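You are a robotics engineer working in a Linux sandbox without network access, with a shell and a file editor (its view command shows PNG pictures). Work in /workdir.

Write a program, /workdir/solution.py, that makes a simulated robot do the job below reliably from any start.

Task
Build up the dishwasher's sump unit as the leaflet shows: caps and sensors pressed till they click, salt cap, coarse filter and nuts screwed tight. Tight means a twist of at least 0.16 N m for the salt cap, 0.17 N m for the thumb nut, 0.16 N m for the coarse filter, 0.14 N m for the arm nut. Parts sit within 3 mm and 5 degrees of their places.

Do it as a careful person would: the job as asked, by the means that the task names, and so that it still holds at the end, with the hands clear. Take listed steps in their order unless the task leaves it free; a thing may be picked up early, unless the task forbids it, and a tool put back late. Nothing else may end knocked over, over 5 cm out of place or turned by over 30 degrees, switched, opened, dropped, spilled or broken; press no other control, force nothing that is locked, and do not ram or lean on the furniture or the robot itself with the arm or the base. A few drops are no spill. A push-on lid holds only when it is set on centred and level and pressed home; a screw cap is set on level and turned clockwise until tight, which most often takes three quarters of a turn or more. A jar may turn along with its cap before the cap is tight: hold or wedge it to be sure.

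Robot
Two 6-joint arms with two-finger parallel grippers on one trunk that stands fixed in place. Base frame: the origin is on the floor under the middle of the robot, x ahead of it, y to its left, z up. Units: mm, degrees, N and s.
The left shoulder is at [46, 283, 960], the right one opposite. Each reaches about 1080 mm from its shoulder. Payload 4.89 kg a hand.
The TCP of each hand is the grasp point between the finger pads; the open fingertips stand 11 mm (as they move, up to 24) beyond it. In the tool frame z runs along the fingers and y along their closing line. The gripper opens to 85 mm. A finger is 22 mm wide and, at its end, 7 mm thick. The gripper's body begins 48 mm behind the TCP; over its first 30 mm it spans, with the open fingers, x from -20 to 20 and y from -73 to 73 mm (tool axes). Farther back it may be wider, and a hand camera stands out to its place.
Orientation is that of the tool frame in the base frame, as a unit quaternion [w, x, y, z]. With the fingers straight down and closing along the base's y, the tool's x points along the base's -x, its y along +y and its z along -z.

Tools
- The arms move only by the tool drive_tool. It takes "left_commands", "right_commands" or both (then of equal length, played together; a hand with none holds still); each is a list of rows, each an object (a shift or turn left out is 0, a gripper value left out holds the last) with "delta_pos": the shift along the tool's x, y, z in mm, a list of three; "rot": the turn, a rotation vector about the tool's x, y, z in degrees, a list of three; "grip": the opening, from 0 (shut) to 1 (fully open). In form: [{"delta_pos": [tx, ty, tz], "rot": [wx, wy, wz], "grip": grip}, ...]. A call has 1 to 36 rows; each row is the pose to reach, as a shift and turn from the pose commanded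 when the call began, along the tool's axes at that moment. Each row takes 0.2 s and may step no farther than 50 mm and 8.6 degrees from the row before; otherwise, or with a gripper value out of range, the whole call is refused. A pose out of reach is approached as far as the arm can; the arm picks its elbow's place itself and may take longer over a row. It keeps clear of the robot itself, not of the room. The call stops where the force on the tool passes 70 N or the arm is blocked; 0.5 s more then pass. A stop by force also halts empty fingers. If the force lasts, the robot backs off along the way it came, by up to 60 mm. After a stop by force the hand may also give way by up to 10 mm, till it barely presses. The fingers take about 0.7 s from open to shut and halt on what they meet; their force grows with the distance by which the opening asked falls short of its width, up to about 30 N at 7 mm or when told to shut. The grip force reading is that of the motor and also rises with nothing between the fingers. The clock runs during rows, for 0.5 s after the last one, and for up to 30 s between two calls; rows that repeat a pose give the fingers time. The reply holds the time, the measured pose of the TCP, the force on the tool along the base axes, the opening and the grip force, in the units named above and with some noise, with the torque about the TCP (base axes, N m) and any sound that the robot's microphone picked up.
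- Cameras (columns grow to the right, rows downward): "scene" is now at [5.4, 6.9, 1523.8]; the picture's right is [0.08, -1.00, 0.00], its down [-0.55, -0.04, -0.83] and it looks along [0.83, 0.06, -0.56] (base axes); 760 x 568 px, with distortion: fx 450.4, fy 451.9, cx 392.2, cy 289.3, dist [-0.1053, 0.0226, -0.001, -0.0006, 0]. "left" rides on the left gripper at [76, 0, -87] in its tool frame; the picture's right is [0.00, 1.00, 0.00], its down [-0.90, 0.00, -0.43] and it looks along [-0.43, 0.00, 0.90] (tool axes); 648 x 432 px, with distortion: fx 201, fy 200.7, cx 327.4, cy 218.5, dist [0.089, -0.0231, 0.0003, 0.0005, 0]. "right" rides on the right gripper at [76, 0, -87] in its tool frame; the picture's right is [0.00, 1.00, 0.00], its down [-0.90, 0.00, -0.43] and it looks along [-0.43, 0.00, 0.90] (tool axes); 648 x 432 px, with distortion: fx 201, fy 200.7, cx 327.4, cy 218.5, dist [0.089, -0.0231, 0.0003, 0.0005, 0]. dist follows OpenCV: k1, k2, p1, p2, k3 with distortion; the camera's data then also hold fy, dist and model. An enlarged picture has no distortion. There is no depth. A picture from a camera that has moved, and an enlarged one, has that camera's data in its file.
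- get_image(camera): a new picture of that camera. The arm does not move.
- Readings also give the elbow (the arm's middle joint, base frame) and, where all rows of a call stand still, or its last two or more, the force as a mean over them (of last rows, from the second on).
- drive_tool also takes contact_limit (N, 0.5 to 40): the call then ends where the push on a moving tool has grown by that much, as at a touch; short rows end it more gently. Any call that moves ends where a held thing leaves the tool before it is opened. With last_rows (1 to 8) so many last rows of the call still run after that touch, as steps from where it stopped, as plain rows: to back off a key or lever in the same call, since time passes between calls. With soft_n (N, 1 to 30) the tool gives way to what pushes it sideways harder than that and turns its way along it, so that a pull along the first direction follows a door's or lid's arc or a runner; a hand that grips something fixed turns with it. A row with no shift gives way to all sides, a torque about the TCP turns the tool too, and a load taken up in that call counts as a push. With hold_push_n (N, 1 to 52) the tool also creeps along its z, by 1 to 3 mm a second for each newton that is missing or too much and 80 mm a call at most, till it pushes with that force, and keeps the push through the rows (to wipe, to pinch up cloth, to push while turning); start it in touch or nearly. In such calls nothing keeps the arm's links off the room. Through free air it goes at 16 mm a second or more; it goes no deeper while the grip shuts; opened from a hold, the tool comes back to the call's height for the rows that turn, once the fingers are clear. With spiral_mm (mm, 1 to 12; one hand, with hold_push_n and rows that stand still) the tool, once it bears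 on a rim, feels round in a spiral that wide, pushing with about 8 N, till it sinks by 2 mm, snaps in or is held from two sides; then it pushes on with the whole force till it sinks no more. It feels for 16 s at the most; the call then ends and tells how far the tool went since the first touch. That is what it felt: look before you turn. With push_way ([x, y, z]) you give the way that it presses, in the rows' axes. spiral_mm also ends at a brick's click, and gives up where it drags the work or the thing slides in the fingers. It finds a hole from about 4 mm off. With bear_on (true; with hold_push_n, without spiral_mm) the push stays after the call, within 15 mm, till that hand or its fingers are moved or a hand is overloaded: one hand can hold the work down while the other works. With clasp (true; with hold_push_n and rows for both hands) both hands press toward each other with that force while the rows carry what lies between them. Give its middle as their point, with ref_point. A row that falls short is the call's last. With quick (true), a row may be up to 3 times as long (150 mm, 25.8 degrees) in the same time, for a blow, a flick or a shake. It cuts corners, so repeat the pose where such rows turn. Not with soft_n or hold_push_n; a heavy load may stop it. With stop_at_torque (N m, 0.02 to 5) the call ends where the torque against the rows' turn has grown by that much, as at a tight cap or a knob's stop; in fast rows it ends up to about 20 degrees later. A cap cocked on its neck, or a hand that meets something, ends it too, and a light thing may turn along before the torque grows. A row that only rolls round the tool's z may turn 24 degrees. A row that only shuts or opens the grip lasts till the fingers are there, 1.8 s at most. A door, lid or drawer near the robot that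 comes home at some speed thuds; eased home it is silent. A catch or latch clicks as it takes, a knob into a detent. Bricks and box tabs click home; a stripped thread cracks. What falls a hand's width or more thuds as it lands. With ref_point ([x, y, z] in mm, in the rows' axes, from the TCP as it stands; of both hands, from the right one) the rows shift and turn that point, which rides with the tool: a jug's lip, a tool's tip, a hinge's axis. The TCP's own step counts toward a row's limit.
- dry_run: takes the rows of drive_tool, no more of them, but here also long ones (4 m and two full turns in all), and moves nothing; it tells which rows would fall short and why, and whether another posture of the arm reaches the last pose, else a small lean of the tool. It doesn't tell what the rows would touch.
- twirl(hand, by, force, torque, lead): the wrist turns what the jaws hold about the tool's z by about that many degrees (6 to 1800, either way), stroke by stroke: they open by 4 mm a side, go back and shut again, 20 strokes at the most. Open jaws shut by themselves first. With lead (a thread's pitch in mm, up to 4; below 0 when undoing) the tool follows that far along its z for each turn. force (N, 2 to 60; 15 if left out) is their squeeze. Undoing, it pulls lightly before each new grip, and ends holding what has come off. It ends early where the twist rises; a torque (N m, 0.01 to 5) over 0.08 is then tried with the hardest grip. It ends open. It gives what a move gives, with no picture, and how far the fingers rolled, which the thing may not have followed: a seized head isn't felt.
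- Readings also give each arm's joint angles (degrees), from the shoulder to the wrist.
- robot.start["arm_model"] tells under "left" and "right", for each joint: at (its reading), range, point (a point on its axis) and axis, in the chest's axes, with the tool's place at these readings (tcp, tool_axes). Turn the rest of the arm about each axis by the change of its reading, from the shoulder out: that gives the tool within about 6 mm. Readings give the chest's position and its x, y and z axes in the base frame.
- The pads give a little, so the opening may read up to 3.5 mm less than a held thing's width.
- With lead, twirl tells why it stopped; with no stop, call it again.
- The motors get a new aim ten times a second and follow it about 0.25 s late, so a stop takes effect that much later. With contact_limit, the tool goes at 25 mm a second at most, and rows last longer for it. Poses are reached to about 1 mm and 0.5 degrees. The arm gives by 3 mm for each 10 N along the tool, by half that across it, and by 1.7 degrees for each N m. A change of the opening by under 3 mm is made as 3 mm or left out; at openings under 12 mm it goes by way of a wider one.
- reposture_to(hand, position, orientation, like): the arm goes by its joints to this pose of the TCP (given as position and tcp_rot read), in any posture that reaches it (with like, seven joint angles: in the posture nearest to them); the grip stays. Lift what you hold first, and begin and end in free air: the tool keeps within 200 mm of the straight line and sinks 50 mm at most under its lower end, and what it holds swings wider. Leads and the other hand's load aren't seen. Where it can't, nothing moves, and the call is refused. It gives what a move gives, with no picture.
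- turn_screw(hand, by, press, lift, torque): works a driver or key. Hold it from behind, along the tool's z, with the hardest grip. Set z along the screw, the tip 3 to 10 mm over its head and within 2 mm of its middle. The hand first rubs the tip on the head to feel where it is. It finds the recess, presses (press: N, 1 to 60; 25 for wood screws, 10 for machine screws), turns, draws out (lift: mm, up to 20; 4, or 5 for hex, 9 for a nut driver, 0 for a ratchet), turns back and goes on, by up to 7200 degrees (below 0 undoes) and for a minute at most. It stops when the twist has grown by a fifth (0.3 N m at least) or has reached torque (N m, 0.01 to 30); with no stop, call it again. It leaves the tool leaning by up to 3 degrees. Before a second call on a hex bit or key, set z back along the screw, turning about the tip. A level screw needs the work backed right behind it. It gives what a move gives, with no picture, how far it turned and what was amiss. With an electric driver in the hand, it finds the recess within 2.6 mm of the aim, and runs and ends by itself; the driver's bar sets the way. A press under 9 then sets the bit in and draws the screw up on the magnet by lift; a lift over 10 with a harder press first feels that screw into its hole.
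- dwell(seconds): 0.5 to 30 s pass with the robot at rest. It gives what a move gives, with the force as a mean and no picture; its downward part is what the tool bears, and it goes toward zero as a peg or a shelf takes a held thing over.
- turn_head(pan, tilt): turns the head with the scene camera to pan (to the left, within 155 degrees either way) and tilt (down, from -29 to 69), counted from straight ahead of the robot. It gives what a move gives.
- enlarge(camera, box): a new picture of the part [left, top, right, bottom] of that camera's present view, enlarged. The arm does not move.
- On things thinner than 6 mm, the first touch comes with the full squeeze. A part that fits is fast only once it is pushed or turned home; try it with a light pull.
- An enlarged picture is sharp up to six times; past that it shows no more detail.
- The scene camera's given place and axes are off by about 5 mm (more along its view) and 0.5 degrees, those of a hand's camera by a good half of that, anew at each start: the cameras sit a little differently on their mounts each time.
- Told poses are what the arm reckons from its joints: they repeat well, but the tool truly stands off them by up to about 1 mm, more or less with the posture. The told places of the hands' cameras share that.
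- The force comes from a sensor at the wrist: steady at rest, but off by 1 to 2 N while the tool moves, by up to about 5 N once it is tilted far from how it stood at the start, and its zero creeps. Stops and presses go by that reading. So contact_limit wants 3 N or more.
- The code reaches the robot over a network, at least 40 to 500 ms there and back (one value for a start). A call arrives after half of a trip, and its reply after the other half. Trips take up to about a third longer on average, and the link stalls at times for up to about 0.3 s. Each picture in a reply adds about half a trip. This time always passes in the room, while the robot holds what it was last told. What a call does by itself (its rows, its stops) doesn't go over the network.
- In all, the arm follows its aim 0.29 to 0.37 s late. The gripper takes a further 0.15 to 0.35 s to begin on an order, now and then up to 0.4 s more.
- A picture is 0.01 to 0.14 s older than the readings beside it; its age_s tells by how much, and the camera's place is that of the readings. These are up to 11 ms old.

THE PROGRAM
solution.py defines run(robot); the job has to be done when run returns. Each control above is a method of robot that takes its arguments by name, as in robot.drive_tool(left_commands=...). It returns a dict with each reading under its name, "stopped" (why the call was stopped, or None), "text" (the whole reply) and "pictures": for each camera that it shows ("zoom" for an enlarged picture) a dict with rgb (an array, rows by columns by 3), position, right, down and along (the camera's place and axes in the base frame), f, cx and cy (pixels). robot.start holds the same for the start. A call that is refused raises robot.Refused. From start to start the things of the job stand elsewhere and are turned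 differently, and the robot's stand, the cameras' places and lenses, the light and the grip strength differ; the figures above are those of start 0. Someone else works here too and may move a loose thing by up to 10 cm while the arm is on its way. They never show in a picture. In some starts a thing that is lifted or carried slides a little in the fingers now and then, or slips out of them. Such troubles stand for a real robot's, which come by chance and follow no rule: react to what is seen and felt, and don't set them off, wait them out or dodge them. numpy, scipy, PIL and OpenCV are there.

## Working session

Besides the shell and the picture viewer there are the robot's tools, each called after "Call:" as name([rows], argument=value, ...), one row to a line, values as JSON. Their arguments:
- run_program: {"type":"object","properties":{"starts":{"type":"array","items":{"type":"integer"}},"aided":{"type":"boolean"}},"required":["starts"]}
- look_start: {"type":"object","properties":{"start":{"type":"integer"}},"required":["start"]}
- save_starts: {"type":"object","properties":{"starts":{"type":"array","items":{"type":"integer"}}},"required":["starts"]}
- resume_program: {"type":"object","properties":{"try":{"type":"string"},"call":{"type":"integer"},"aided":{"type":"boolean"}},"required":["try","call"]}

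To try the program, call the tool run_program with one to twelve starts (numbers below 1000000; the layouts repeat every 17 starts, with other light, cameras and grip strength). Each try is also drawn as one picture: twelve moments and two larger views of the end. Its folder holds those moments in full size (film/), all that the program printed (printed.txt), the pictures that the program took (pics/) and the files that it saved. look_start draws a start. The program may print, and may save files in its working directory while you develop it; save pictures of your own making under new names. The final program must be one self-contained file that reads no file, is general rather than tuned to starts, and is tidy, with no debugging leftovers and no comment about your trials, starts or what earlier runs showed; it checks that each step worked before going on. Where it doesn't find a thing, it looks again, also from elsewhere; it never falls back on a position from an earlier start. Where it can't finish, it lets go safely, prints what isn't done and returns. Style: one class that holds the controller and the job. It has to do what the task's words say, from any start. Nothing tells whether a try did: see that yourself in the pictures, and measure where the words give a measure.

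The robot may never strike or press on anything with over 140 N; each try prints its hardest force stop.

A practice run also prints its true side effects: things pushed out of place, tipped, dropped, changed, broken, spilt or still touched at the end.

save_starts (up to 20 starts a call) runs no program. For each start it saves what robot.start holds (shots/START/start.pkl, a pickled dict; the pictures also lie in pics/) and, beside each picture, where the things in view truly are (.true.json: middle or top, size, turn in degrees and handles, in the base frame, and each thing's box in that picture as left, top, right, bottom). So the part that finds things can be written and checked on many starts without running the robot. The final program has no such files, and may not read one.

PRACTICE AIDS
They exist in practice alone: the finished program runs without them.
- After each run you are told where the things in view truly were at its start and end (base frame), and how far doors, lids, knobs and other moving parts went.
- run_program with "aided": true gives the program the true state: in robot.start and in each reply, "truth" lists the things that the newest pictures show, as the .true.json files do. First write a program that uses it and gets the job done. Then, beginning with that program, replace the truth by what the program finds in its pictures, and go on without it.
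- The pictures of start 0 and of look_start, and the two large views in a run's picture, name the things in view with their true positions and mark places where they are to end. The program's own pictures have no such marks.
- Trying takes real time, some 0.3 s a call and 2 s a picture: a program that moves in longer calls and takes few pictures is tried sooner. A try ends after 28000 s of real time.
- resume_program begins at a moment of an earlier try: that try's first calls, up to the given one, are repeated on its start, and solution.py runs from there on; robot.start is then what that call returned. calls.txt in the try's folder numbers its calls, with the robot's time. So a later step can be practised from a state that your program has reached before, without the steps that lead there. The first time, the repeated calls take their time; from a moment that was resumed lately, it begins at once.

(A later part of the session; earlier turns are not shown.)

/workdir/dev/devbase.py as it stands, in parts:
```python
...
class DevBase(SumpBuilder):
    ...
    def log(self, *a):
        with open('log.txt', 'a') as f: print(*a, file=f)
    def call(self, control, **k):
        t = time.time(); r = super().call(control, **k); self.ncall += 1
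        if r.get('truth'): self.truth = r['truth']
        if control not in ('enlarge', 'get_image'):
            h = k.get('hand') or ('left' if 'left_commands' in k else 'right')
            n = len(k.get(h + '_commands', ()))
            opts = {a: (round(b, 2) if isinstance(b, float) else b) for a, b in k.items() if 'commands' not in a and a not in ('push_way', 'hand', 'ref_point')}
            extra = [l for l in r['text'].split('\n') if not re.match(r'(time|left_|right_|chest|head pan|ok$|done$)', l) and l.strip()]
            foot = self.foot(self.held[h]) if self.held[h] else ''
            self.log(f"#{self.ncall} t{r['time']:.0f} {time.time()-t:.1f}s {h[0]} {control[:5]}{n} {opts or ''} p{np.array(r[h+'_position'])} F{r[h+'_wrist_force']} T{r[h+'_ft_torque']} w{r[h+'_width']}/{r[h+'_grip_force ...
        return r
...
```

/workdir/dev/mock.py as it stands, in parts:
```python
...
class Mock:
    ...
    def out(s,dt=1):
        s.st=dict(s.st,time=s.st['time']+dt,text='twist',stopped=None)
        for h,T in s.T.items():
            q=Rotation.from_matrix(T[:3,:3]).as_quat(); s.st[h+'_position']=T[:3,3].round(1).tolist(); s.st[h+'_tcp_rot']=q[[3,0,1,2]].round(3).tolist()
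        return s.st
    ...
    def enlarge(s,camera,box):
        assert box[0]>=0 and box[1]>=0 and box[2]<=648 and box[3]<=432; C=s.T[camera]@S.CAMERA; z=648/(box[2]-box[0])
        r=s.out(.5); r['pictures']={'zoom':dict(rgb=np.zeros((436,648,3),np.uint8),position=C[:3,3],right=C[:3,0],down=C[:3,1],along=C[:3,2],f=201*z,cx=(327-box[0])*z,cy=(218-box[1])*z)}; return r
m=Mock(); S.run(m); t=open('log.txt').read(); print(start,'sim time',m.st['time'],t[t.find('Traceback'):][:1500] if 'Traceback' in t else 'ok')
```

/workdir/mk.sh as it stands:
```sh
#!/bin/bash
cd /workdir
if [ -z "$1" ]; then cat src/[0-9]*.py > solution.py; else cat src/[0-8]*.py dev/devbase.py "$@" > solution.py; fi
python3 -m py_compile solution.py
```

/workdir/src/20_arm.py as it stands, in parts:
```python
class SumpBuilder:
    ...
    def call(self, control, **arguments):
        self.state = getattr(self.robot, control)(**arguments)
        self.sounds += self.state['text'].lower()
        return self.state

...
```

Call:
run_program(starts=[11,28,45,62], aided=true)

```text
start 11: the program ran to its end; ended at 6 s after 3 calls; force stops 0; side effects: none; picture: runs/009_start11/film.png
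truly, at the start (base frame, mm): check valve middle [840.0, -168.0, 760.0], turned -126.0 degrees; float middle [686.0, 234.0, 757.0], turned -134.0 degrees; diverter disc middle [666.0, 305.0, 755.0], turned 102.0 degrees; diverter cover middle [795.0, 325.0, 789.0], turned -90.0 degrees; fine filter middle [750.0, -150.0, 777.0], turned -90.0 degrees; steel screen middle [662.0, -264.0, 754.0], turned -14.0 degrees; bearing ring middle [896.0, 432.0, 752.0], turned -116.0 degrees; spray arm middle [675.0, 50.0, 756.0], turned -90.0 degrees; valve cap middle [688.0, -137.0, 757.0], turned 22.0 degrees; soil sensor middle [835.0, 235.0, 765.0], turned -90.0 degrees; heat probe middle [785.0, 235.0, 768.0], turned -90.0 degrees; float dome middle [917.0, 287.0, 764.0], turned -124.0 degrees; salt cap middle [805.0, -281.0, 758.0], turned 111.0 degrees; thumb nut middle [813.0, 399.0, 755.0], turned 142.0 degrees; thumb nut middle [809.0, 453.0, 755.0], turned -115.0 degrees; coarse filter middle [910.0, -284.0, 778.0], turned -143.0 degrees
truly, at the end (base frame, mm): check valve middle [840.0, -168.0, 760.0], turned -126.0 degrees; float middle [686.0, 234.0, 757.0], turned -134.0 degrees; diverter disc middle [666.0, 305.0, 755.0], turned 102.0 degrees; diverter cover middle [795.0, 325.0, 789.0], turned -90.0 degrees; fine filter middle [750.0, -150.0, 777.0], turned -90.0 degrees; steel screen middle [662.0, -264.0, 754.0], turned -14.0 degrees; bearing ring middle [896.0, 432.0, 752.0], turned -116.0 degrees; spray arm middle [675.0, 50.0, 756.0], turned -90.0 degrees; valve cap middle [688.0, -137.0, 757.0], turned 22.0 degrees; soil sensor middle [835.0, 235.0, 765.0], turned -90.0 degrees; heat probe middle [785.0, 235.0, 768.0], turned -90.0 degrees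; float dome middle [917.0, 287.0, 764.0], turned -124.0 degrees; salt cap middle [805.0, -281.0, 758.0], turned 111.0 degrees; thumb nut middle [813.0, 399.0, 755.0], turned 142.0 degrees; thumb nut middle [809.0, 453.0, 755.0], turned -115.0 degrees; coarse filter middle [910.0, -284.0, 778.0], turned -143.0 degrees

start 28: the program ran to its end; ended at 5 s after 3 calls; force stops 0; side effects: none; picture: runs/009_start28/film.png
truly, at the start (base frame, mm): check valve middle [840.0, -168.0, 760.0], turned -126.0 degrees; float middle [686.0, 234.0, 757.0], turned -134.0 degrees; diverter disc middle [666.0, 305.0, 755.0], turned 102.0 degrees; diverter cover middle [795.0, 325.0, 789.0], turned -90.0 degrees; fine filter middle [750.0, -150.0, 777.0], turned -90.0 degrees; steel screen middle [662.0, -264.0, 754.0], turned -14.0 degrees; bearing ring middle [896.0, 432.0, 752.0], turned -116.0 degrees; spray arm middle [675.0, 50.0, 756.0], turned -90.0 degrees; valve cap middle [688.0, -137.0, 757.0], turned 22.0 degrees; soil sensor middle [835.0, 235.0, 765.0], turned -90.0 degrees; heat probe middle [785.0, 235.0, 768.0], turned -90.0 degrees; float dome middle [917.0, 287.0, 764.0], turned -124.0 degrees; salt cap middle [805.0, -281.0, 758.0], turned 111.0 degrees; thumb nut middle [813.0, 399.0, 755.0], turned 142.0 degrees; thumb nut middle [809.0, 453.0, 755.0], turned -115.0 degrees; coarse filter middle [910.0, -284.0, 778.0], turned -143.0 degrees
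truly, at the end (base frame, mm): check valve middle [840.0, -168.0, 760.0], turned -126.0 degrees; float middle [686.0, 234.0, 757.0], turned -134.0 degrees; diverter disc middle [666.0, 305.0, 755.0], turned 102.0 degrees; diverter cover middle [795.0, 325.0, 789.0], turned -90.0 degrees; fine filter middle [750.0, -150.0, 777.0], turned -90.0 degrees; steel screen middle [662.0, -264.0, 754.0], turned -14.0 degrees; bearing ring middle [896.0, 432.0, 752.0], turned -116.0 degrees; spray arm middle [675.0, 50.0, 756.0], turned -90.0 degrees; valve cap middle [688.0, -137.0, 757.0], turned 22.0 degrees; soil sensor middle [835.0, 235.0, 765.0], turned -90.0 degrees; heat probe middle [785.0, 235.0, 768.0], turned -90.0 degrees; float dome middle [917.0, 287.0, 764.0], turned -124.0 degrees; salt cap middle [805.0, -281.0, 758.0], turned 111.0 degrees; thumb nut middle [813.0, 399.0, 755.0], turned 142.0 degrees; thumb nut middle [809.0, 453.0, 755.0], turned -115.0 degrees; coarse filter middle [910.0, -284.0, 778.0], turned -143.0 degrees

start 45: the program ran to its end; ended at 6 s after 3 calls; force stops 0; side effects: none; picture: runs/009_start45/film.png
truly, at the start (base frame, mm): check valve middle [840.0, -168.0, 760.0], turned -126.0 degrees; float middle [686.0, 234.0, 757.0], turned -134.0 degrees; diverter disc middle [666.0, 305.0, 755.0], turned 102.0 degrees; diverter cover middle [795.0, 325.0, 789.0], turned -90.0 degrees; fine filter middle [750.0, -150.0, 777.0], turned -90.0 degrees; steel screen middle [662.0, -264.0, 754.0], turned -14.0 degrees; bearing ring middle [896.0, 432.0, 752.0], turned -116.0 degrees; spray arm middle [675.0, 50.0, 756.0], turned -90.0 degrees; valve cap middle [688.0, -137.0, 757.0], turned 22.0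 degrees; soil sensor middle [835.0, 235.0, 765.0], turned -90.0 degrees; heat probe middle [785.0, 235.0, 768.0], turned -90.0 degrees; float dome middle [917.0, 287.0, 764.0], turned -124.0 degrees; salt cap middle [805.0, -281.0, 758.0], turned 111.0 degrees; thumb nut middle [813.0, 399.0, 755.0], turned 142.0 degrees; thumb nut middle [809.0, 453.0, 755.0], turned -115.0 degrees; coarse filter middle [910.0, -284.0, 778.0], turned -143.0 degrees
truly, at the end (base frame, mm): check valve middle [840.0, -168.0, 760.0], turned -126.0 degrees; float middle [686.0, 234.0, 757.0], turned -134.0 degrees; diverter disc middle [666.0, 305.0, 755.0], turned 102.0 degrees; diverter cover middle [795.0, 325.0, 789.0], turned -90.0 degrees; fine filter middle [750.0, -150.0, 777.0], turned -90.0 degrees; steel screen middle [662.0, -264.0, 754.0], turned -14.0 degrees; bearing ring middle [896.0, 432.0, 752.0], turned -116.0 degrees; spray arm middle [675.0, 50.0, 756.0], turned -90.0 degrees; valve cap middle [688.0, -137.0, 757.0], turned 22.0 degrees; soil sensor middle [835.0, 235.0, 765.0], turned -90.0 degrees; heat probe middle [785.0, 235.0, 768.0], turned -90.0 degrees; float dome middle [917.0, 287.0, 764.0], turned -124.0 degrees; salt cap middle [805.0, -281.0, 758.0], turned 111.0 degrees; thumb nut middle [813.0, 399.0, 755.0], turned 142.0 degrees; thumb nut middle [809.0, 453.0, 755.0], turned -115.0 degrees; coarse filter middle [910.0, -284.0, 778.0], turned -143.0 degrees

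start 62: the program ran to its end; ended at 6 s after 3 calls; force stops 0; side effects: none; picture: runs/009_start62/film.png
truly, at the start (base frame, mm): check valve middle [840.0, -168.0, 760.0], turned -126.0 degrees; float middle [686.0, 234.0, 757.0], turned -134.0 degrees; diverter disc middle [666.0, 305.0, 755.0], turned 102.0 degrees; diverter cover middle [795.0, 325.0, 789.0], turned -90.0 degrees; fine filter middle [750.0, -150.0, 777.0], turned -90.0 degrees; steel screen middle [662.0, -264.0, 754.0], turned -14.0 degrees; bearing ring middle [896.0, 432.0, 752.0], turned -116.0 degrees; spray arm middle [675.0, 50.0, 756.0], turned -90.0 degrees; valve cap middle [688.0, -137.0, 757.0], turned 22.0 degrees; soil sensor middle [835.0, 235.0, 765.0], turned -90.0 degrees; heat probe middle [785.0, 235.0, 768.0], turned -90.0 degrees; float dome middle [917.0, 287.0, 764.0], turned -124.0 degrees; salt cap middle [805.0, -281.0, 758.0], turned 111.0 degrees; thumb nut middle [813.0, 399.0, 755.0], turned 142.0 degrees; thumb nut middle [809.0, 453.0, 755.0], turned -115.0 degrees; coarse filter middle [910.0, -284.0, 778.0], turned -143.0 degrees
truly, at the end (base frame, mm): check valve middle [840.0, -168.0, 760.0], turned -126.0 degrees; float middle [686.0, 234.0, 757.0], turned -134.0 degrees; diverter disc middle [666.0, 305.0, 755.0], turned 102.0 degrees; diverter cover middle [795.0, 325.0, 789.0], turned -90.0 degrees; fine filter middle [750.0, -150.0, 777.0], turned -90.0 degrees; steel screen middle [662.0, -264.0, 754.0], turned -14.0 degrees; bearing ring middle [896.0, 432.0, 752.0], turned -116.0 degrees; spray arm middle [675.0, 50.0, 756.0], turned -90.0 degrees; valve cap middle [688.0, -137.0, 757.0], turned 22.0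 degrees; soil sensor middle [835.0, 235.0, 765.0], turned -90.0 degrees; heat probe middle [785.0, 235.0, 768.0], turned -90.0 degrees; float dome middle [917.0, 287.0, 764.0], turned -124.0 degrees; salt cap middle [805.0, -281.0, 758.0], turned 111.0 degrees; thumb nut middle [813.0, 399.0, 755.0], turned 142.0 degrees; thumb nut middle [809.0, 453.0, 755.0], turned -115.0 degrees; coarse filter middle [910.0, -284.0, 778.0], turned -143.0 degrees
```

```bash
cd /workdir
python3 - <<'E'
import sys; sys.path.insert(0,'/workdir/dev'); from sub import sub
sub('src/20_arm.py',"self.state = getattr(self.robot, control)(**arguments)","self.state = {**self.state, **getattr(self.robot, control)(**arguments)}")
sub('dev/mock.py',"r=s.out(.5); r['pictures']","s.out(.5); r=dict(text='',stopped=None); r['pictures']")
sub('dev/devbase.py',"(time|left_|right_|chest|head pan|ok$|done$)","(time|left_|right_|chest|head pan|ok$|done$|\\w+ joints allow)")
E
./mk.sh dev/exp1.py; python3 dev/mock.py 11
```

```text
11 sim time 164.79999999999984 ok
```

Call:
run_program(starts=[11], aided=true)

```text
start 11: the program ran to its end; ended at 174 s after 108 calls; force stops 0; side effects: none; picture: runs/010_start11/film.png
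truly, at the start (base frame, mm): check valve middle [840.0, -168.0, 760.0], turned -126.0 degrees; float middle [686.0, 234.0, 757.0], turned -134.0 degrees; diverter disc middle [666.0, 305.0, 755.0], turned 102.0 degrees; diverter cover middle [795.0, 325.0, 789.0], turned -90.0 degrees; fine filter middle [750.0, -150.0, 777.0], turned -90.0 degrees; steel screen middle [662.0, -264.0, 754.0], turned -14.0 degrees; bearing ring middle [896.0, 432.0, 752.0], turned -116.0 degrees; spray arm middle [675.0, 50.0, 756.0], turned -90.0 degrees; valve cap middle [688.0, -137.0, 757.0], turned 22.0 degrees; soil sensor middle [835.0, 235.0, 765.0], turned -90.0 degrees; heat probe middle [785.0, 235.0, 768.0], turned -90.0 degrees; float dome middle [917.0, 287.0, 764.0], turned -124.0 degrees; salt cap middle [805.0, -281.0, 758.0], turned 111.0 degrees; thumb nut middle [813.0, 399.0, 755.0], turned 142.0 degrees; thumb nut middle [809.0, 453.0, 755.0], turned -115.0 degrees; coarse filter middle [910.0, -284.0, 778.0], turned -143.0 degrees
truly, at the end (base frame, mm): check valve middle [840.0, -168.0, 760.0], turned -127.0 degrees; float middle [764.0, 160.0, 817.0], turned -141.0 degrees; diverter disc middle [666.0, 305.0, 755.0], turned 102.0 degrees; diverter cover middle [795.0, 325.0, 789.0], turned -90.0 degrees; fine filter middle [750.0, -150.0, 777.0], turned -90.0 degrees; steel screen middle [662.0, -264.0, 754.0], turned -14.0 degrees; bearing ring middle [896.0, 432.0, 752.0], turned -116.0 degrees; spray arm middle [675.0, 50.0, 756.0], turned -90.0 degrees; valve cap middle [688.0, -137.0, 757.0], turned 22.0 degrees; soil sensor middle [828.0, 162.0, 809.0], turned -100.0 degrees; heat probe middle [890.0, 162.0, 806.0], turned -111.0 degrees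; float dome middle [764.0, 160.0, 825.0], turned -130.0 degrees; salt cap middle [805.0, -281.0, 758.0], turned 111.0 degrees; thumb nut middle [813.0, 399.0, 755.0], turned 142.0 degrees; thumb nut middle [809.0, 453.0, 755.0], turned -115.0 degrees; coarse filter middle [910.0, -284.0, 778.0], turned -143.0 degrees
```

```bash
cd /workdir; cat runs/010_start11/log.txt | cut -c1-330 | head -90
```

```text
#1 t3 2.3s r drive10  p[ 479.5 -469.4 1080. ] F[-0.3, 0.1, 0.3] T[0.01, -0.02, 0.0] w85.3/0.1  
#2 t6 2.4s l drive9  p[740.  70. 958.] F[0.2, -0.3, 0.4] T[0.05, 0.04, 0.01] w85.3/0.0  
#5 t9 2.6s l drive9  p[760.9  69.9 918.3] F[1.1, -1.2, 0.4] T[0.17, 0.15, 0.0] w85.3/0.2  
#8 t12 1.8s l drive10  p[811.   70.3 918.2] F[-0.1, 1.8, -1.0] T[-0.22, -0.1, -0.07] w85.3/0.0  
#11 t16 2.3s l drive10  p[761.8  69.2 918. ] F[0.6, 0.4, -0.6] T[-0.03, 0.11, 0.0] w85.3/0.0  
   fit base v[1, 2, 3, 4, 5, 6, 7, 8] d[ 0. -0.  0.] r[-0. -0.  0.] score 0.86 at [-0.81  0.65 -0.11]
cal [829.19  50.65 807.89] [ 0.13  0.02 -0.03] 0.8585482170710824 [ 1.94 -0.04  1.45]
#14 t21 3.4s l drive14  p[ 481.5  469.2 1080.9] F[0.7, 0.2, 0.7] T[-0.03, 0.1, -0.02] w85.3/0.0  
#15 t25 3.6s r drive16  p[739.2  30.4 960.3] F[-0.2, -0.2, 0.1] T[0.0, -0.03, 0.01] w85.3/0.0  
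#18 t29 2.3s r drive9  p[758.7  30.4 920.2] F[-0.9, -0.2, 0.6] T[0.02, -0.11, 0.02] w85.3/0.0  
#21 t32 2.2s r drive10  p[807.9  31.9 919.2] F[-0.4, 0.3, -0.4] T[-0.04, -0.07, -0.05] w85.3/0.1  
#24 t36 2.0s r drive10  p[757.9  31.6 919.7] F[0.6, 0.5, 0.8] T[-0.05, 0.09, 0.0] w85.3/0.1  
   fit base v[9, 10, 11, 12, 13, 14, 15, 16] d[-0.  0.  0.] r[ 0.  0. -0.] score 0.87 at [ 2.4  -2.01 -1.52]
cal [831.59  48.64 806.38] [ 0.12  0.13 -0.16] 0.8693024880354076 [0.84 1.28 2.18]
===== float
plan left 0 11.31522724902039 [-0.  -0.  31.4] 0.32084035873413086
#27 t42 3.4s r drive16  p[ 479.5 -471.2 1080. ] F[-0.6, 0.2, 0.2] T[-0.02, -0.06, 0.0] w85.3/0.0  
#28 t45 3.3s l drive12  p[687.4 231.9 830.7] F[-0.3, 0.0, 0.3] T[0.0, -0.02, 0.0] w38.3/0.0  
   fit float v[17] d[-0.9   0.67 -0.01] r[ 0. -0. -0.] score 0.86 at [-144.17  183.95  -60.01]
#30 t48 2.3s l drive1 {'contact_limit': 8} p[686.4 234.9 793.3] F[0.8, -0.7, 0.5] T[0.11, 0.1, 0.0] w38.3/0.0  
#31 t50 2.1s l drive4 {'contact_limit': 6} p[686.6 234.2 779.3] F[0.8, -0.1, 0.7] T[0.01, 0.11, 0.01] w38.3/0.0  
#32 t51 1.2s l drive1  p[686.6 234.4 779.4] F[0.9, 0.1, 0.9] T[-0.02, 0.11, 0.01] w27.3/40.4  
   fit float v[18] d[ 0.71  0.29 -0.01] r[-0.08 -0.14  0.  ] score 0.84 at [-143.34  184.36  -60.08]
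   fit float v[18] d[0.7  0.29 0.  ] r[-0.02 -0.02  0.  ] score 0.84 at [-143.37  184.38  -60.07]
#34 t53 1.8s l drive3  p[686.8 234.6 824.7] F[0.5, 0.1, -0.3] T[-0.02, 0.06, -0.01] w27.3/41.3 [-77.12  74.62 -14.77] 
#35 t56 3.0s l drive9  p[763.4 160.4 870.7] F[0.6, 0.3, 0.4] T[-0.04, 0.1, 0.01] w27.3/41.0 [-0.44  0.3  31.23] 
   fit float v[19] d[ 0.01  0.03 -0.02] r[-0.11 -0.07 -0.  ] score 0.85 at [-66.65 110.16  31.01]
   fit float v[19] d[-0.    0.02 -0.  ] r[-0.02 -0.01 -0.  ] score 0.85 at [-66.68 110.18  31.03]
   fit base v[20] d[-0.38 -0.14  0.08] r[-0.01 -0.   -0.01] score 0.86 at [-0.4  -0.15  0.1 ]
#38 t57 1.4s l drive1  p[763.2 159.5 866.4] F[0.4, 0.1, 0.5] T[-0.01, 0.07, 0.0] w27.3/40.7 [-0.48 -0.59 26.75] 
#39 t60 5.0s l drive8 {'contact_limit': 4} p[764.  159.9 850.7] F[-0.1, 0.5, 0.9] T[-0.06, -0.03, 0.0] w27.3/40.6 [ 0.32 -0.19 11.05] 
#40 t62 4.6s l drive8 {'contact_limit': 4} p[764.  159.7 838.9] F[-0.1, 0.4, 0.6] T[-0.07, -0.02, 0.02] w27.3/41.2 [ 0.32 -0.39 -0.75] stopped in row 8 (left hand): the force on the tool changed by as much as was asked; the commanded pose now lies on the row's line, as far along as the tool got
#41 t64 6.3s l drive6 {'hold_push_n': 4} p[764.1 159.7 838.8] F[-1.3, 0.8, 4.2] T[-0.06, 0.01, 0.02] w27.3/41.0 [ 0.43 -0.33 -0.85] 
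#42 t67 4.9s l drive6 {'hold_push_n': 8} p[764.1 159.6 838.7] F[-2.2, 0.5, 8.1] T[0.01, 0.02, 0.04] w27.3/41.6 [ 0.43 -0.43 -0.95] 
#43 t68 3.0s l drive1  p[764.1 159.7 838.8] F[-0.2, 0.5, 0.2] T[-0.07, -0.03, 0.01] w38.1/0.0 [ 0.42 -0.39 -0.85] 
#44 t70 2.0s l drive3  p[764.2 159.7 874.4] F[0.7, 0.2, -0.2] T[-0.03, 0.1, -0.01] w38.1/0.1  
   fit float v[21] d[ 0.03  0.1  -0.19] r[-0.  0. -0.] score 0.84 at [-65.92 109.53  -1.05]
===== float dome
plan left 0 11.9896241709776 [-0.   -0.   34.34] 0.1883096694946289
#46 t73 2.1s l drive7  p[918.  286.5 832.7] F[-0.1, -0.4, -0.1] T[0.05, 0.0, -0.01] w52.9/0.0  
   fit float dome v[22] d[-1.14  0.63  0.  ] r[-0. -0. -0.] score 0.91 at [ 86.56 237.02 -60.  ]
#48 t76 1.9s l drive1 {'contact_limit': 8} p[917.4 287.4 796.5] F[0.3, 0.2, 0.0] T[-0.02, 0.05, 0.02] w53.2/0.2  
#49 t77 2.1s l drive4 {'contact_limit': 6} p[916.5 287.1 782.1] F[0.5, 0.7, 0.3] T[-0.11, 0.07, -0.01] w52.9/0.0  
#50 t80 3.3s l drive1  p[916.6 287.4 782. ] F[0.2, 0.6, 0.5] T[-0.09, 0.03, 0.0] w42.9/40.3  
   fit float dome v[23] d[ 0.05  0.34 -0.29] r[-0.18 -0.49 -0.  ] score 0.85 at [ 86.67 237.31 -60.2 ]
   fit float dome v[23] d[-0.14  0.33 -0.02] r[-0.06 -0.16 -0.  ] score 0.83 at [ 86.35 237.36 -59.94]
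#52 t81 1.6s l drive3  p[916.7 287.6 827.7] F[1.5, 0.2, -0.1] T[-0.03, 0.21, 0.0] w42.9/40.8 [152.49 127.44 -14.24] 
#53 t84 5.0s l drive11  p[764.4 160.1 872.9] F[0.9, 0.7, 0.3] T[-0.11, 0.14, 0.02] w42.9/40.7 [ 0.22 -0.08 30.96] 
   fit float dome v[24] d[ 0.14  0.03 -0.19] r[-0.15 -0.26 -0.  ] score 0.86 at [-65.6  110.22  30.65]
   fit float dome v[24] d[ 0.02  0.02 -0.02] r[-0.05 -0.09 -0.  ] score 0.85 at [-65.78 110.28  30.82]
   fit base v[25] d[-0.29  0.24  0.  ] r[-0.01 -0.    0.03] score 0.75 at [-0.23  0.28  0.02]
#56 t86 1.6s l drive1  p[763.8 159.9 868.9] F[0.3, -0.2, 0.7] T[0.03, 0.06, 0.01] w42.9/40.6 [-0.35 -0.27 26.91] 
#57 t89 2.6s l drive8 {'contact_limit': 4} p[763.6 160.1 852.9] F[0.2, -0.2, 0.8] T[0.03, 0.03, 0.01] w42.9/40.4 [-0.55 -0.07 10.91] 
#58 t91 6.3s l drive7 {'contact_limit': 4} p[763.9 160.1 843.5] F[0.4, 0.3, 1.3] T[-0.03, 0.01, 0.0] w42.9/40.6 [-0.24  0.    1.51] stopped in row 7 (left hand): the force on the tool changed by as much as was asked; the commanded pose now lies on the row's line, as far along as the tool got
#59 t93 6.2s l drive6 {'hold_push_n': 4} p[764.1 160.1 843.3] F[-0.3, 0.3, 4.7] T[-0.02, -0.01, 0.01] w42.9/40.5 [ 0.03 -0.    1.31] 
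#60 t95 6.5s l drive6 {'hold_push_n': 8} p[764.4 160.  843.2] F[-1.2, 0.6, 7.0] T[0.0, -0.01, 0.0] w42.9/40.5 [ 0.33 -0.1   1.21] 
#61 t97 7.0s l drive6 {'hold_push_n': 14} p[764.4 160.  843.1] F[-3.3, 1.3, 14.8] T[0.01, 0.08, 0.02] w42.9/40.6 [ 0.33 -0.1   1.11] 
#62 t100 7.4s l drive6 {'hold_push_n': 20} p[764.1 160.1 842. ] F[-5.1, 2.1, 19.0] T[-0.08, 0.04, 0.01] w42.9/40.4 [ 0.1  -0.01  0.01] heard: snap
#63 t102 6.7s l drive6 {'hold_push_n': 28} p[764.6 160.1 839.6] F[-7.6, 2.4, 27.0] T[-0.04, 0.01, 0.02] w42.9/40.5 [ 0.59 -0.08 -2.39] 
#64 t104 6.8s l drive1  p[764.6 160.1 839.6] F[-0.8, 0.0, 1.3] T[0.0, -0.11, 0.01] w52.9/0.0 [ 0.59 -0.08 -2.39] 
#65 t105 1.4s l drive3  p[764.3 160.2 867.1] F[0.0, 0.2, 0.6] T[-0.04, 0.01, -0.02] w52.9/0.0  
   fit float dome v[26] d[-0.07 -0.01  1.56] r[-0. -0.  0.] score 0.80 at [-65.77 110.15  -0.82]
===== heat probe
plan left 0 11.960850155466776 [-0.   -0.   49.41] 0.20300745964050293
#67 t108 2.4s l drive8  p[785.3 234.5 847.1] F[0.4, -0.1, -0.1] T[0.01, 0.08, 0.0] w27.5/0.0  
   fit heat probe v[27] d[-1.54  0.68 -0.  ] r[-0. -0.  0.] score 0.77 at [-45.82 185.01 -60.  ]
#69 t111 2.4s l drive1 {'contact_limit': 8} p[785.5 235.3 811.7] F[0.2, 0.9, 0.5] T[-0.13, 0.02, 0.01] w27.5/0.1  
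#70 t113 1.4s l drive4 {'contact_limit': 6} p[785.1 235.9 797.7] F[0.0, 0.5, 0.3] T[-0.08, 0.0, 0.03] w27.5/0.1  
#71 t114 3.5s l drive1  p[785.  235.8 797.9] F[0.2, 0.3, 0.3] T[-0.08, 0.03, 0.0] w17.6/40.8  
   fit heat probe v[28] d[ 0.99  0.26 -1.61] r[-0.04 -1.8   0.  ] score 0.64 at [-43.71 185.93 -61.62]
   fit heat probe v[28] d[-0.36  0.28 -0.01] r[-0.02 -0.06 -0.  ] score 0.51 at [-46.   185.54 -60.03]
#73 t116 3.2s l drive3  p[784.8 235.9 842.6] F[0.0, 0.6, -0.3] T[-0.08, 0.01, -0.01] w17.6/40.7 [-106.13   73.67    6.67] 
#74 t119 3.6s l drive9  p[890.8 161.6 867.8] F[0.8, 0.4, 0.3] T[-0.06, 0.11, 0.0] w17.6/40.9 [-0.23 -0.61 31.87] 
   fit heat probe v[29] d[ 1.22 -0.14 -1.5 ] r[-0.46 -1.58 -0.  ] score 0.80 at [ 61.97 111.15   8.12]
   fit heat probe v[29] d[ 0.67 -0.38 -0.01] r[-0.02 -0.05 -0.  ] score 0.63 at [ 60.59 111.4    9.61]
   fit base v[30] d[ 0.    0.09 -0.24] r[ 0.   -0.01 -0.05] score 0.92 at [-0.1   0.14 -0.26]
#77 t121 1.6s l drive1  p[890.9 162.8 863.7] F[0.5, -0.1, 0.4] T[0.0, 0.07, 0.01] w17.6/41.1 [ 0.57  0.31 27.84] 
#78 t123 5.2s l drive8 {'contact_limit': 4} p[890.5 162.8 847.7] F[0.5, 0.6, 0.9] T[-0.11, 0.04, 0.01] w17.6/40.2 [ 0.17  0.31 11.84] 
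#79 t126 6.3s l drive8 {'contact_limit': 4} p[890.8 162.4 837.2] F[0.4, 0.3, 1.0] T[-0.06, 0.07, 0.02] w17.6/40.5 [ 0.47 -0.09  1.34] stopped in row 8 (left hand): the force on the tool changed by as much as was asked; the commanded pose now lies on the row's line, as far along as the tool got
#80 t128 7.0s l drive6 {'hold_push_n': 4} p[890.7 162.4 837.1] F[-0.5, 0.6, 3.8] T[-0.07, 0.03, 0.01] w17.6/40.6 [0.48 0.   1.24] 
#81 t130 8.3s l drive6 {'hold_push_n': 8} p[890.8 162.3 837. ] F[-1.2, 0.7, 7.5] T[-0.07, 0.07, 0.02] w17.6/41.1 [ 0.58 -0.1   1.14] 
#82 t132 8.3s l drive6 {'hold_push_n': 14} p[890.8 162.2 836.9] F[-2.6, 1.1, 14.1] T[-0.03, 0.17, 0.02] w17.6/40.2 [ 0.68 -0.21  1.04] 
#83 t134 7.9s l drive6 {'hold_push_n': 20} p[890.3 162.2 835.8] F[-3.6, 1.3, 19.8] T[-0.03, 0.2, 0.03] w17.6/41.1 [ 0.29 -0.12 -0.05] heard: snap
#84 t136 7.6s l drive6 {'hold_push_n': 28} p[890.4 162.2 835.5] F[-5.8, 1.9, 28.0] T[-0.03, 0.22, 0.02] w17.6/41.2 [ 0.58 -0.23 -0.35] 
#85 t138 6.9s l drive1  p[890.3 162.2 835.5] F[0.8, 0.7, 0.0] T[-0.09, 0.11, 0.02] w28.4/0.2 [ 0.48 -0.23 -0.35] 
#86 t140 1.3s l drive3  p[890.5 162.  860.2] F[0.5, 1.0, 0.6] T[-0.15, 0.06, -0.01] w28.4/0.1  
   fit heat probe v[31] d[ 0.02  0.1  -0.67] r[-0.  0. -0.] score 0.80 at [ 60.6  111.96 -23.27]
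===== soil sensor
plan left 0 11.98810142412266 [-0.    0.   43.65] 0.18409180641174316
#88 t143 2.1s l drive8  p[836.1 234.7 841.7] F[0.2, 0.2, 1.0] T[-0.04, 0.04, 0.01] w34.3/0.1  
```

Call:
run_program(starts=[28,45,62], aided=true)

```text
start 28: the program ran to its end; ended at 179 s after 107 calls; force stops 0; side effects: none; picture: runs/011_start28/film.png
truly, at the start (base frame, mm): check valve middle [840.0, -168.0, 760.0], turned -126.0 degrees; float middle [686.0, 234.0, 757.0], turned -134.0 degrees; diverter disc middle [666.0, 305.0, 755.0], turned 102.0 degrees; diverter cover middle [795.0, 325.0, 789.0], turned -90.0 degrees; fine filter middle [750.0, -150.0, 777.0], turned -90.0 degrees; steel screen middle [662.0, -264.0, 754.0], turned -14.0 degrees; bearing ring middle [896.0, 432.0, 752.0], turned -116.0 degrees; spray arm middle [675.0, 50.0, 756.0], turned -90.0 degrees; valve cap middle [688.0, -137.0, 757.0], turned 22.0 degrees; soil sensor middle [835.0, 235.0, 765.0], turned -90.0 degrees; heat probe middle [785.0, 235.0, 768.0], turned -90.0 degrees; float dome middle [917.0, 287.0, 764.0], turned -124.0 degrees; salt cap middle [805.0, -281.0, 758.0], turned 111.0 degrees; thumb nut middle [813.0, 399.0, 755.0], turned 142.0 degrees; thumb nut middle [809.0, 453.0, 755.0], turned -115.0 degrees; coarse filter middle [910.0, -284.0, 778.0], turned -143.0 degrees
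truly, at the end (base frame, mm): check valve middle [892.0, -58.0, 806.0], turned -109.0 degrees; float middle [686.0, 234.0, 757.0], turned -134.0 degrees; diverter disc middle [666.0, 305.0, 755.0], turned 102.0 degrees; diverter cover middle [795.0, 325.0, 789.0], turned -90.0 degrees; fine filter middle [750.0, -150.0, 777.0], turned -90.0 degrees; steel screen middle [662.0, -264.0, 754.0], turned -14.0 degrees; bearing ring middle [896.0, 432.0, 752.0], turned -116.0 degrees; spray arm middle [675.0, 50.0, 756.0], turned -90.0 degrees; valve cap middle [892.0, -58.0, 818.0], turned 32.0 degrees; soil sensor middle [835.0, 235.0, 765.0], turned -90.0 degrees; heat probe middle [785.0, 235.0, 768.0], turned -90.0 degrees; float dome middle [917.0, 287.0, 764.0], turned -124.0 degrees; salt cap middle [892.0, 15.0, 819.0], turned 36.0 degrees; thumb nut middle [813.0, 399.0, 755.0], turned 142.0 degrees; thumb nut middle [809.0, 453.0, 755.0], turned -115.0 degrees; coarse filter middle [910.0, -284.0, 778.0], turned -143.0 degrees

start 45: the program ran to its end; ended at 334 s after 133 calls; force stops 0; side effects: none; picture: runs/011_start45/film.png
truly, at the start (base frame, mm): check valve middle [840.0, -168.0, 760.0], turned -126.0 degrees; float middle [686.0, 234.0, 757.0], turned -134.0 degrees; diverter disc middle [666.0, 305.0, 755.0], turned 102.0 degrees; diverter cover middle [795.0, 325.0, 789.0], turned -90.0 degrees; fine filter middle [750.0, -150.0, 777.0], turned -90.0 degrees; steel screen middle [662.0, -264.0, 754.0], turned -14.0 degrees; bearing ring middle [896.0, 432.0, 752.0], turned -116.0 degrees; spray arm middle [675.0, 50.0, 756.0], turned -90.0 degrees; valve cap middle [688.0, -137.0, 757.0], turned 22.0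 degrees; soil sensor middle [835.0, 235.0, 765.0], turned -90.0 degrees; heat probe middle [785.0, 235.0, 768.0], turned -90.0 degrees; float dome middle [917.0, 287.0, 764.0], turned -124.0 degrees; salt cap middle [805.0, -281.0, 758.0], turned 111.0 degrees; thumb nut middle [813.0, 399.0, 755.0], turned 142.0 degrees; thumb nut middle [809.0, 453.0, 755.0], turned -115.0 degrees; coarse filter middle [910.0, -284.0, 778.0], turned -143.0 degrees
truly, at the end (base frame, mm): check valve middle [840.0, -168.0, 760.0], turned -127.0 degrees; float middle [686.0, 234.0, 757.0], turned -134.0 degrees; diverter disc middle [846.0, 93.0, 815.0], turned 90.0 degrees; diverter cover middle [847.0, 94.0, 849.0], turned -91.0 degrees; fine filter middle [750.0, -150.0, 777.0], turned -90.0 degrees; steel screen middle [662.0, -264.0, 754.0], turned -14.0 degrees; bearing ring middle [845.0, 94.0, 878.0], turned -147.0 degrees; spray arm middle [675.0, 50.0, 756.0], turned -90.0 degrees; valve cap middle [688.0, -137.0, 757.0], turned 22.0 degrees; soil sensor middle [835.0, 235.0, 765.0], turned -90.0 degrees; heat probe middle [785.0, 235.0, 768.0], turned -90.0 degrees; float dome middle [917.0, 287.0, 764.0], turned -124.0 degrees; salt cap middle [805.0, -281.0, 758.0], turned 111.0 degrees; thumb nut middle [814.0, 401.0, 755.0], turned 152.0 degrees; thumb nut middle [796.0, 94.0, 839.0], turned 106.0 degrees; coarse filter middle [910.0, -284.0, 778.0], turned -143.0 degrees

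start 62: the program ran to its end; ended at 49 s after 34 calls; force stops 0; side effects: none; picture: runs/011_start62/film.png
truly, at the start (base frame, mm): check valve middle [840.0, -168.0, 760.0], turned -126.0 degrees; float middle [686.0, 234.0, 757.0], turned -134.0 degrees; diverter disc middle [666.0, 305.0, 755.0], turned 102.0 degrees; diverter cover middle [795.0, 325.0, 789.0], turned -90.0 degrees; fine filter middle [750.0, -150.0, 777.0], turned -90.0 degrees; steel screen middle [662.0, -264.0, 754.0], turned -14.0 degrees; bearing ring middle [896.0, 432.0, 752.0], turned -116.0 degrees; spray arm middle [675.0, 50.0, 756.0], turned -90.0 degrees; valve cap middle [688.0, -137.0, 757.0], turned 22.0 degrees; soil sensor middle [835.0, 235.0, 765.0], turned -90.0 degrees; heat probe middle [785.0, 235.0, 768.0], turned -90.0 degrees; float dome middle [917.0, 287.0, 764.0], turned -124.0 degrees; salt cap middle [805.0, -281.0, 758.0], turned 111.0 degrees; thumb nut middle [813.0, 399.0, 755.0], turned 142.0 degrees; thumb nut middle [809.0, 453.0, 755.0], turned -115.0 degrees; coarse filter middle [910.0, -284.0, 778.0], turned -143.0 degrees
truly, at the end (base frame, mm): check valve middle [840.0, -168.0, 760.0], turned -127.0 degrees; float middle [686.0, 234.0, 757.0], turned -134.0 degrees; diverter disc middle [666.0, 305.0, 755.0], turned 102.0 degrees; diverter cover middle [795.0, 325.0, 789.0], turned -90.0 degrees; fine filter middle [778.0, -70.0, 837.0], turned -84.0 degrees; steel screen middle [662.0, -264.0, 754.0], turned -14.0 degrees; bearing ring middle [896.0, 432.0, 752.0], turned -116.0 degrees; spray arm middle [675.0, 50.0, 756.0], turned -90.0 degrees; valve cap middle [688.0, -137.0, 757.0], turned 22.0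 degrees; soil sensor middle [835.0, 235.0, 765.0], turned -90.0 degrees; heat probe middle [785.0, 235.0, 768.0], turned -90.0 degrees; float dome middle [917.0, 287.0, 764.0], turned -124.0 degrees; salt cap middle [805.0, -281.0, 758.0], turned 111.0 degrees; thumb nut middle [813.0, 399.0, 755.0], turned 142.0 degrees; thumb nut middle [809.0, 453.0, 755.0], turned -115.0 degrees; coarse filter middle [910.0, -284.0, 778.0], turned -143.0 degrees
```

```bash
cd /workdir; cat > dev/lg.sh <<'E'
#!/bin/bash
# compact log: lg.sh run [grep]
sed -e 's/stopped in row \([0-9]*\) ([a-z]* hand): the force on the tool changed by as much as was asked; the commanded pose now lies on the row.s line, as far along as the tool got/TOUCH\1/' -e "s/'contact_limit'/cl/; s/'hold_push_n'/push/; s/'stop_at_torque'/st/; s/ \+/ /g; s/ [0-9.]*s \([lr]\) / \1 /" /workdir/runs/$1/log.txt
E
chmod +x dev/lg.sh; dev/lg.sh 010_start11 | tail -12 | grep -v fit; dev/lg.sh 011_start28 | grep -v "^#[0-9]* t[0-9]* [lr] drive[0-9]* p" | grep -v "cl: [68]" | sed -n '5,200p' | cut -c1-260
```

```text
#98 t155 l drive1 p[828.9 162. 857.9] F[0.4, -0.1, 0.4] T[0.01, 0.05, 0.01] w24.0/40.9 [ 0.18 0.18 22.95] 
#99 t157 l drive8 {cl: 4} p[829.2 161.9 842. ] F[0.4, 0.2, 0.1] T[-0.01, 0.07, 0.01] w24.0/40.4 [0.48 0.08 7.05] 
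#100 t159 l drive6 {cl: 4} p[829. 161.9 836. ] F[-0.8, 0.5, 1.1] T[-0.06, -0.12, 0.01] w24.0/40.8 [0.37 0.07 1.05] TOUCH6
#101 t161 l drive6 {push: 4} p[829. 161.9 836. ] F[-0.9, 0.5, 2.8] T[-0.05, -0.08, 0.0] w24.0/40.8 [0.36 0.08 1.05] 
#102 t163 l drive6 {push: 8} p[829. 161.9 835.9] F[-1.9, 0.8, 6.5] T[-0.05, -0.05, 0.0] w24.0/41.3 [0.37 0.07 0.95] 
#103 t165 l drive6 {push: 14} p[829. 161.9 835.8] F[-3.9, 1.4, 13.9] T[-0.04, -0.01, 0.0] w24.0/40.9 [0.45 0.07 0.85] 
#104 t167 l drive6 {push: 20} p[828.9 162. 834.9] F[-5.1, 1.7, 20.2] T[-0.02, 0.11, 0.02] w24.0/40.7 [ 0.35 0.17 -0.05] heard: snap
#105 t170 l drive6 {push: 28} p[828.9 162. 834.9] F[-7.3, 2.2, 28.1] T[-0.01, 0.13, -0.02] w24.0/41.2 [ 0.44 0.16 -0.05] 
#106 t172 l drive1 p[829. 162. 834.9] F[-0.5, 0.3, 1.1] T[-0.04, -0.08, 0.02] w34.3/0.1 [ 0.37 0.17 -0.05] 
#107 t173 l drive3 p[828.7 161.9 860.9] F[0.9, 0.9, -0.1] T[-0.12, 0.14, 0.01] w34.3/0.1 
===== check valve
plan right 10 11.075539779165853 [-2.71 -2.27 40.03] 0.17893290519714355
 fit check valve v[17] d[ 0.22 0.86 -0. ] r[ 0. -0. 0.] score 0.84 at [ 10.46 -218.04 -60. ]
 fit check valve v[18] d[ 1.59 0.13 -0.83] r[0.06 1.72 0. ] score 0.74 at [ 11.19 -217.67 -60.4 ]
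 fit check valve v[18] d[ 0.67 0.15 -0. ] r[0.02 0.04 0. ] score 0.68 at [ 10.86 -217.7 -59.57]
 fit check valve v[19] d[ 0.46 -0.02 -0.36] r[ 0.03 1.08 -0. ] score 0.76 at [ 61.8 -108.09 13.06]
 fit check valve v[19] d[ 0.03 -0.01 0.01] r[-0. 0.02 0. ] score 0.75 at [ 61.74 -108.11 13.42]
 fit base v[20] d[-0.18 -0.04 -0.01] r[ 0.06 0. -0.17] score 0.81 at [0.14 0.14 0.11]
#38 t47 r drive8 {cl: 4} p[888.9 -59.7 839.8] F[0.2, 0.1, 0.5] T[0.03, 0.0, -0.01] w20.0/35.5 [0.41 0.4 2.99] 
#39 t49 r drive3 {cl: 4} p[888.9 -59.6 834.9] F[1.1, 0.2, 1.9] T[-0.01, 0.13, 0.01] w20.0/35.8 [ 0.41 0.5 -1.91] TOUCH3
#40 t51 r drive6 {push: 4} p[888.9 -59.6 834.9] F[0.7, 0.0, 4.0] T[0.0, 0.11, 0.01] w20.0/35.7 [ 0.41 0.5 -1.91] 
#41 t53 r drive6 {push: 8} p[888.9 -59.6 834.9] F[-0.1, -0.5, 8.9] T[0.01, 0.19, 0.03] w20.0/36.0 [ 0.49 0.52 -1.9 ] 
 fit check valve v[21] d[-0. -0. -1.84] r[-0. 0. 0.] score 0.79 at [ 62.31 -107.52 -13.75]
===== valve cap
plan right 10 11.084534445895637 [ 0.49 2.78 27.03] 0.24052000045776367
 fit valve cap v[22] d[-0.1 1.05 -0. ] r[ 0. -0. -0.] score 0.83 at [-141.86 -186.88 -60. ]
 fit valve cap v[23] d[ 0.85 0.08 -0.4 ] r[-0.08 -0.39 0. ] score 0.83 at [-140.78 -186.72 -60.43]
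 fit valve cap v[23] d[ 0.45 0.09 -0.02] r[-0.01 -0.08 0. ] score 0.85 at [-141.24 -186.8 -60.04]
 fit valve cap v[24] d[-0.25 -0.03 0.81] r[ 0.04 4. -0. ] score 0.75 at [ 61.29 -109.6 26.63]
 fit valve cap v[24] d[ 0.03 -0.02 -0.02] r[-0. -0.06 -0. ] score 0.83 at [ 62.28 -109.24 25.77]
 fit base v[25] d[0.02 0.09 0.16] r[ 0.04 0.01 -0.11] score 0.82 at [0.23 0.21 0.24]
#56 t73 r drive8 {cl: 4} p[889.3 -59.6 839. ] F[-0.3, -0.3, 0.4] T[0.09, -0.02, 0.01] w34.4/35.1 [0.16 0.22 5.53] 
#57 t74 r drive5 {cl: 4} p[889.3 -59.9 834.3] F[-0.2, 0.1, 2.3] T[0.02, 0.01, 0.01] w34.4/35.8 [ 0.16 -0.08 0.83] TOUCH5
#58 t76 r drive6 {push: 4} p[889.3 -59.8 834.2] F[0.1, 0.5, 3.8] T[-0.05, 0.01, -0.01] w34.4/35.4 [0.16 0.02 0.73] 
#59 t78 r drive6 {push: 8} p[889.1 -59.8 834.1] F[1.2, 0.3, 7.1] T[0.0, -0.03, 0.0] w34.4/35.8 [ 0.07 -0.01 0.64] 
#60 t80 r drive6 {push: 14} p[889.5 -59.5 833.1] F[0.1, -0.5, 13.4] T[-0.03, 0.02, -0.03] w34.4/35.6 [ 0.53 0.25 -0.35] heard: snap
#61 t82 r drive6 {push: 20} p[889.3 -59.5 833.1] F[-1.4, -1.0, 20.0] T[-0.05, 0.03, -0.01] w34.4/35.5 [ 0.43 0.32 -0.34] 
#62 t84 r drive6 {push: 28} p[889.3 -59.5 832.9] F[-2.6, -1.8, 27.9] T[0.07, 0.03, -0.04] w34.4/35.5 [ 0.47 0.38 -0.53] 
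 fit valve cap v[26] d[ 0.03 -0.07 -0.24] r[-0. 0. 0.] score 0.76 at [ 62.52 -107.61 -0.61]
===== salt cap
plan right 10 10.652869202711074 [ 2.37 -0.86 25.29] 0.21185302734375
 fit salt cap v[27] d[-0.18 0.61 -0.01] r[-0. -0. 0.] score 0.57 at [ -24.92 -331.3 -60.01]
 fit salt cap v[28] d[ 1.11 0.05 -1.6 ] r[ 0.02 -1.02 0. ] score 0.82 at [ -23.47 -330.7 -61.5 ]
 fit salt cap v[28] d[-0.25 0.02 -0.06] r[-0. -0.05 -0. ] score 0.65 at [ -25.01 -330.76 -59.96]
 fit salt cap v[29] d[ 0.8 -0.02 -0.32] r[ 0.06 2.68 -0. ] score 0.75 at [ 62.1 -34.93 20.61]
 fit salt cap v[29] d[ 0.3 0.03 -0.04] r[ 0.01 -0.06 0. ] score 0.66 at [ 62.11 -34.89 20.87]
 fit base v[30] d[-0.06 0.08 0.16] r[ 0.01 0.01 -0.07] score 0.91 at [-0.02 0.15 0.18]
#77 t105 r drive8 {cl: 4} p[889.8 13.6 838.1] F[0.0, 0.5, 1.9] T[-0.02, 0.0, -0.03] w47.7/35.6 [-0.07 0.1 5.68] TOUCH8
#78 t107 r drive6 {push: 4} p[889.8 13.6 838.1] F[0.5, 0.5, 3.9] T[-0.02, 0.06, -0.02] w47.7/34.9 [-0.02 0.11 5.69] 
lean 10
range -30 45
#79 t109 r drive6 {push: 4, st: 0.22} p[889.6 14.5 837.6] F[1.1, 1.0, 4.0] T[-0.04, 0.13, 0.04] w47.7/34.9 [ 0.02 -0.48 5.19] 
range -5 75
#83 t120 r drive16 {push: 4, st: 0.22} p[889.8 14.9 837.4] F[-3.6, -3.0, 4.2] T[-0.19, 0.04, 0.03] w48.0/35.9 [ 0.04 -0.39 4.98] 
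range 0 80
#87 t132 r drive16 {push: 4, st: 0.22} p[889.9 14.7 836.7] F[-3.1, -1.2, 3.0] T[-0.26, 0.01, 0.02] w47.7/35.8 [-0. -0.52 4.26] 
range 0 75
#91 t143 r drive15 {push: 4, st: 0.22} p[891. 14.4 835.5] F[-2.3, -0.2, 3.0] T[-0.03, 0.19, 0.03] w48.0/35.8 [ 1.36 -0.75 3.09] 
range 0 75
#95 t154 r drive15 {push: 4, st: 0.22} p[892. 14.3 833.9] F[-4.6, -1.8, 4.0] T[-0.05, 0.13, 0.02] w47.7/35.3 [ 2.31 -0.84 1.48] 
range 0 75
#99 t166 r drive15 {push: 4, st: 0.22} p[892.7 13.9 831.8] F[1.2, 3.6, 3.7] T[-0.42, 0.23, 0.01] w48.0/35.1 [ 3.05 -1.3 -0.61] 
range 0 75
#103 t176 r drive15 {push: 4, st: 0.22} p[893.5 15. 830. ] F[-0.1, 1.4, 0.5] T[-0.06, 0.1, -0.08] w46.7/35.7 [ 3.56 1.75 -2.41] stopped in row 8 (right hand): the torque grew by the amount asked; the commanded pose is now the measured one
#104 t177 r dwell0 {'seconds': 0.5} p[893.5 15. 830. ] F[0.3, 0.8, 0.8] T[-0.05, 0.09, 0.0] w46.7/35.3 [ 3.55 1.76 -2.41] 
 fit salt cap v[31] d[ 0.03 -0.02 -0.84] r[-0. 0. 0.] score 0.72 at [ 65.52 -33.18 -3.09]
```

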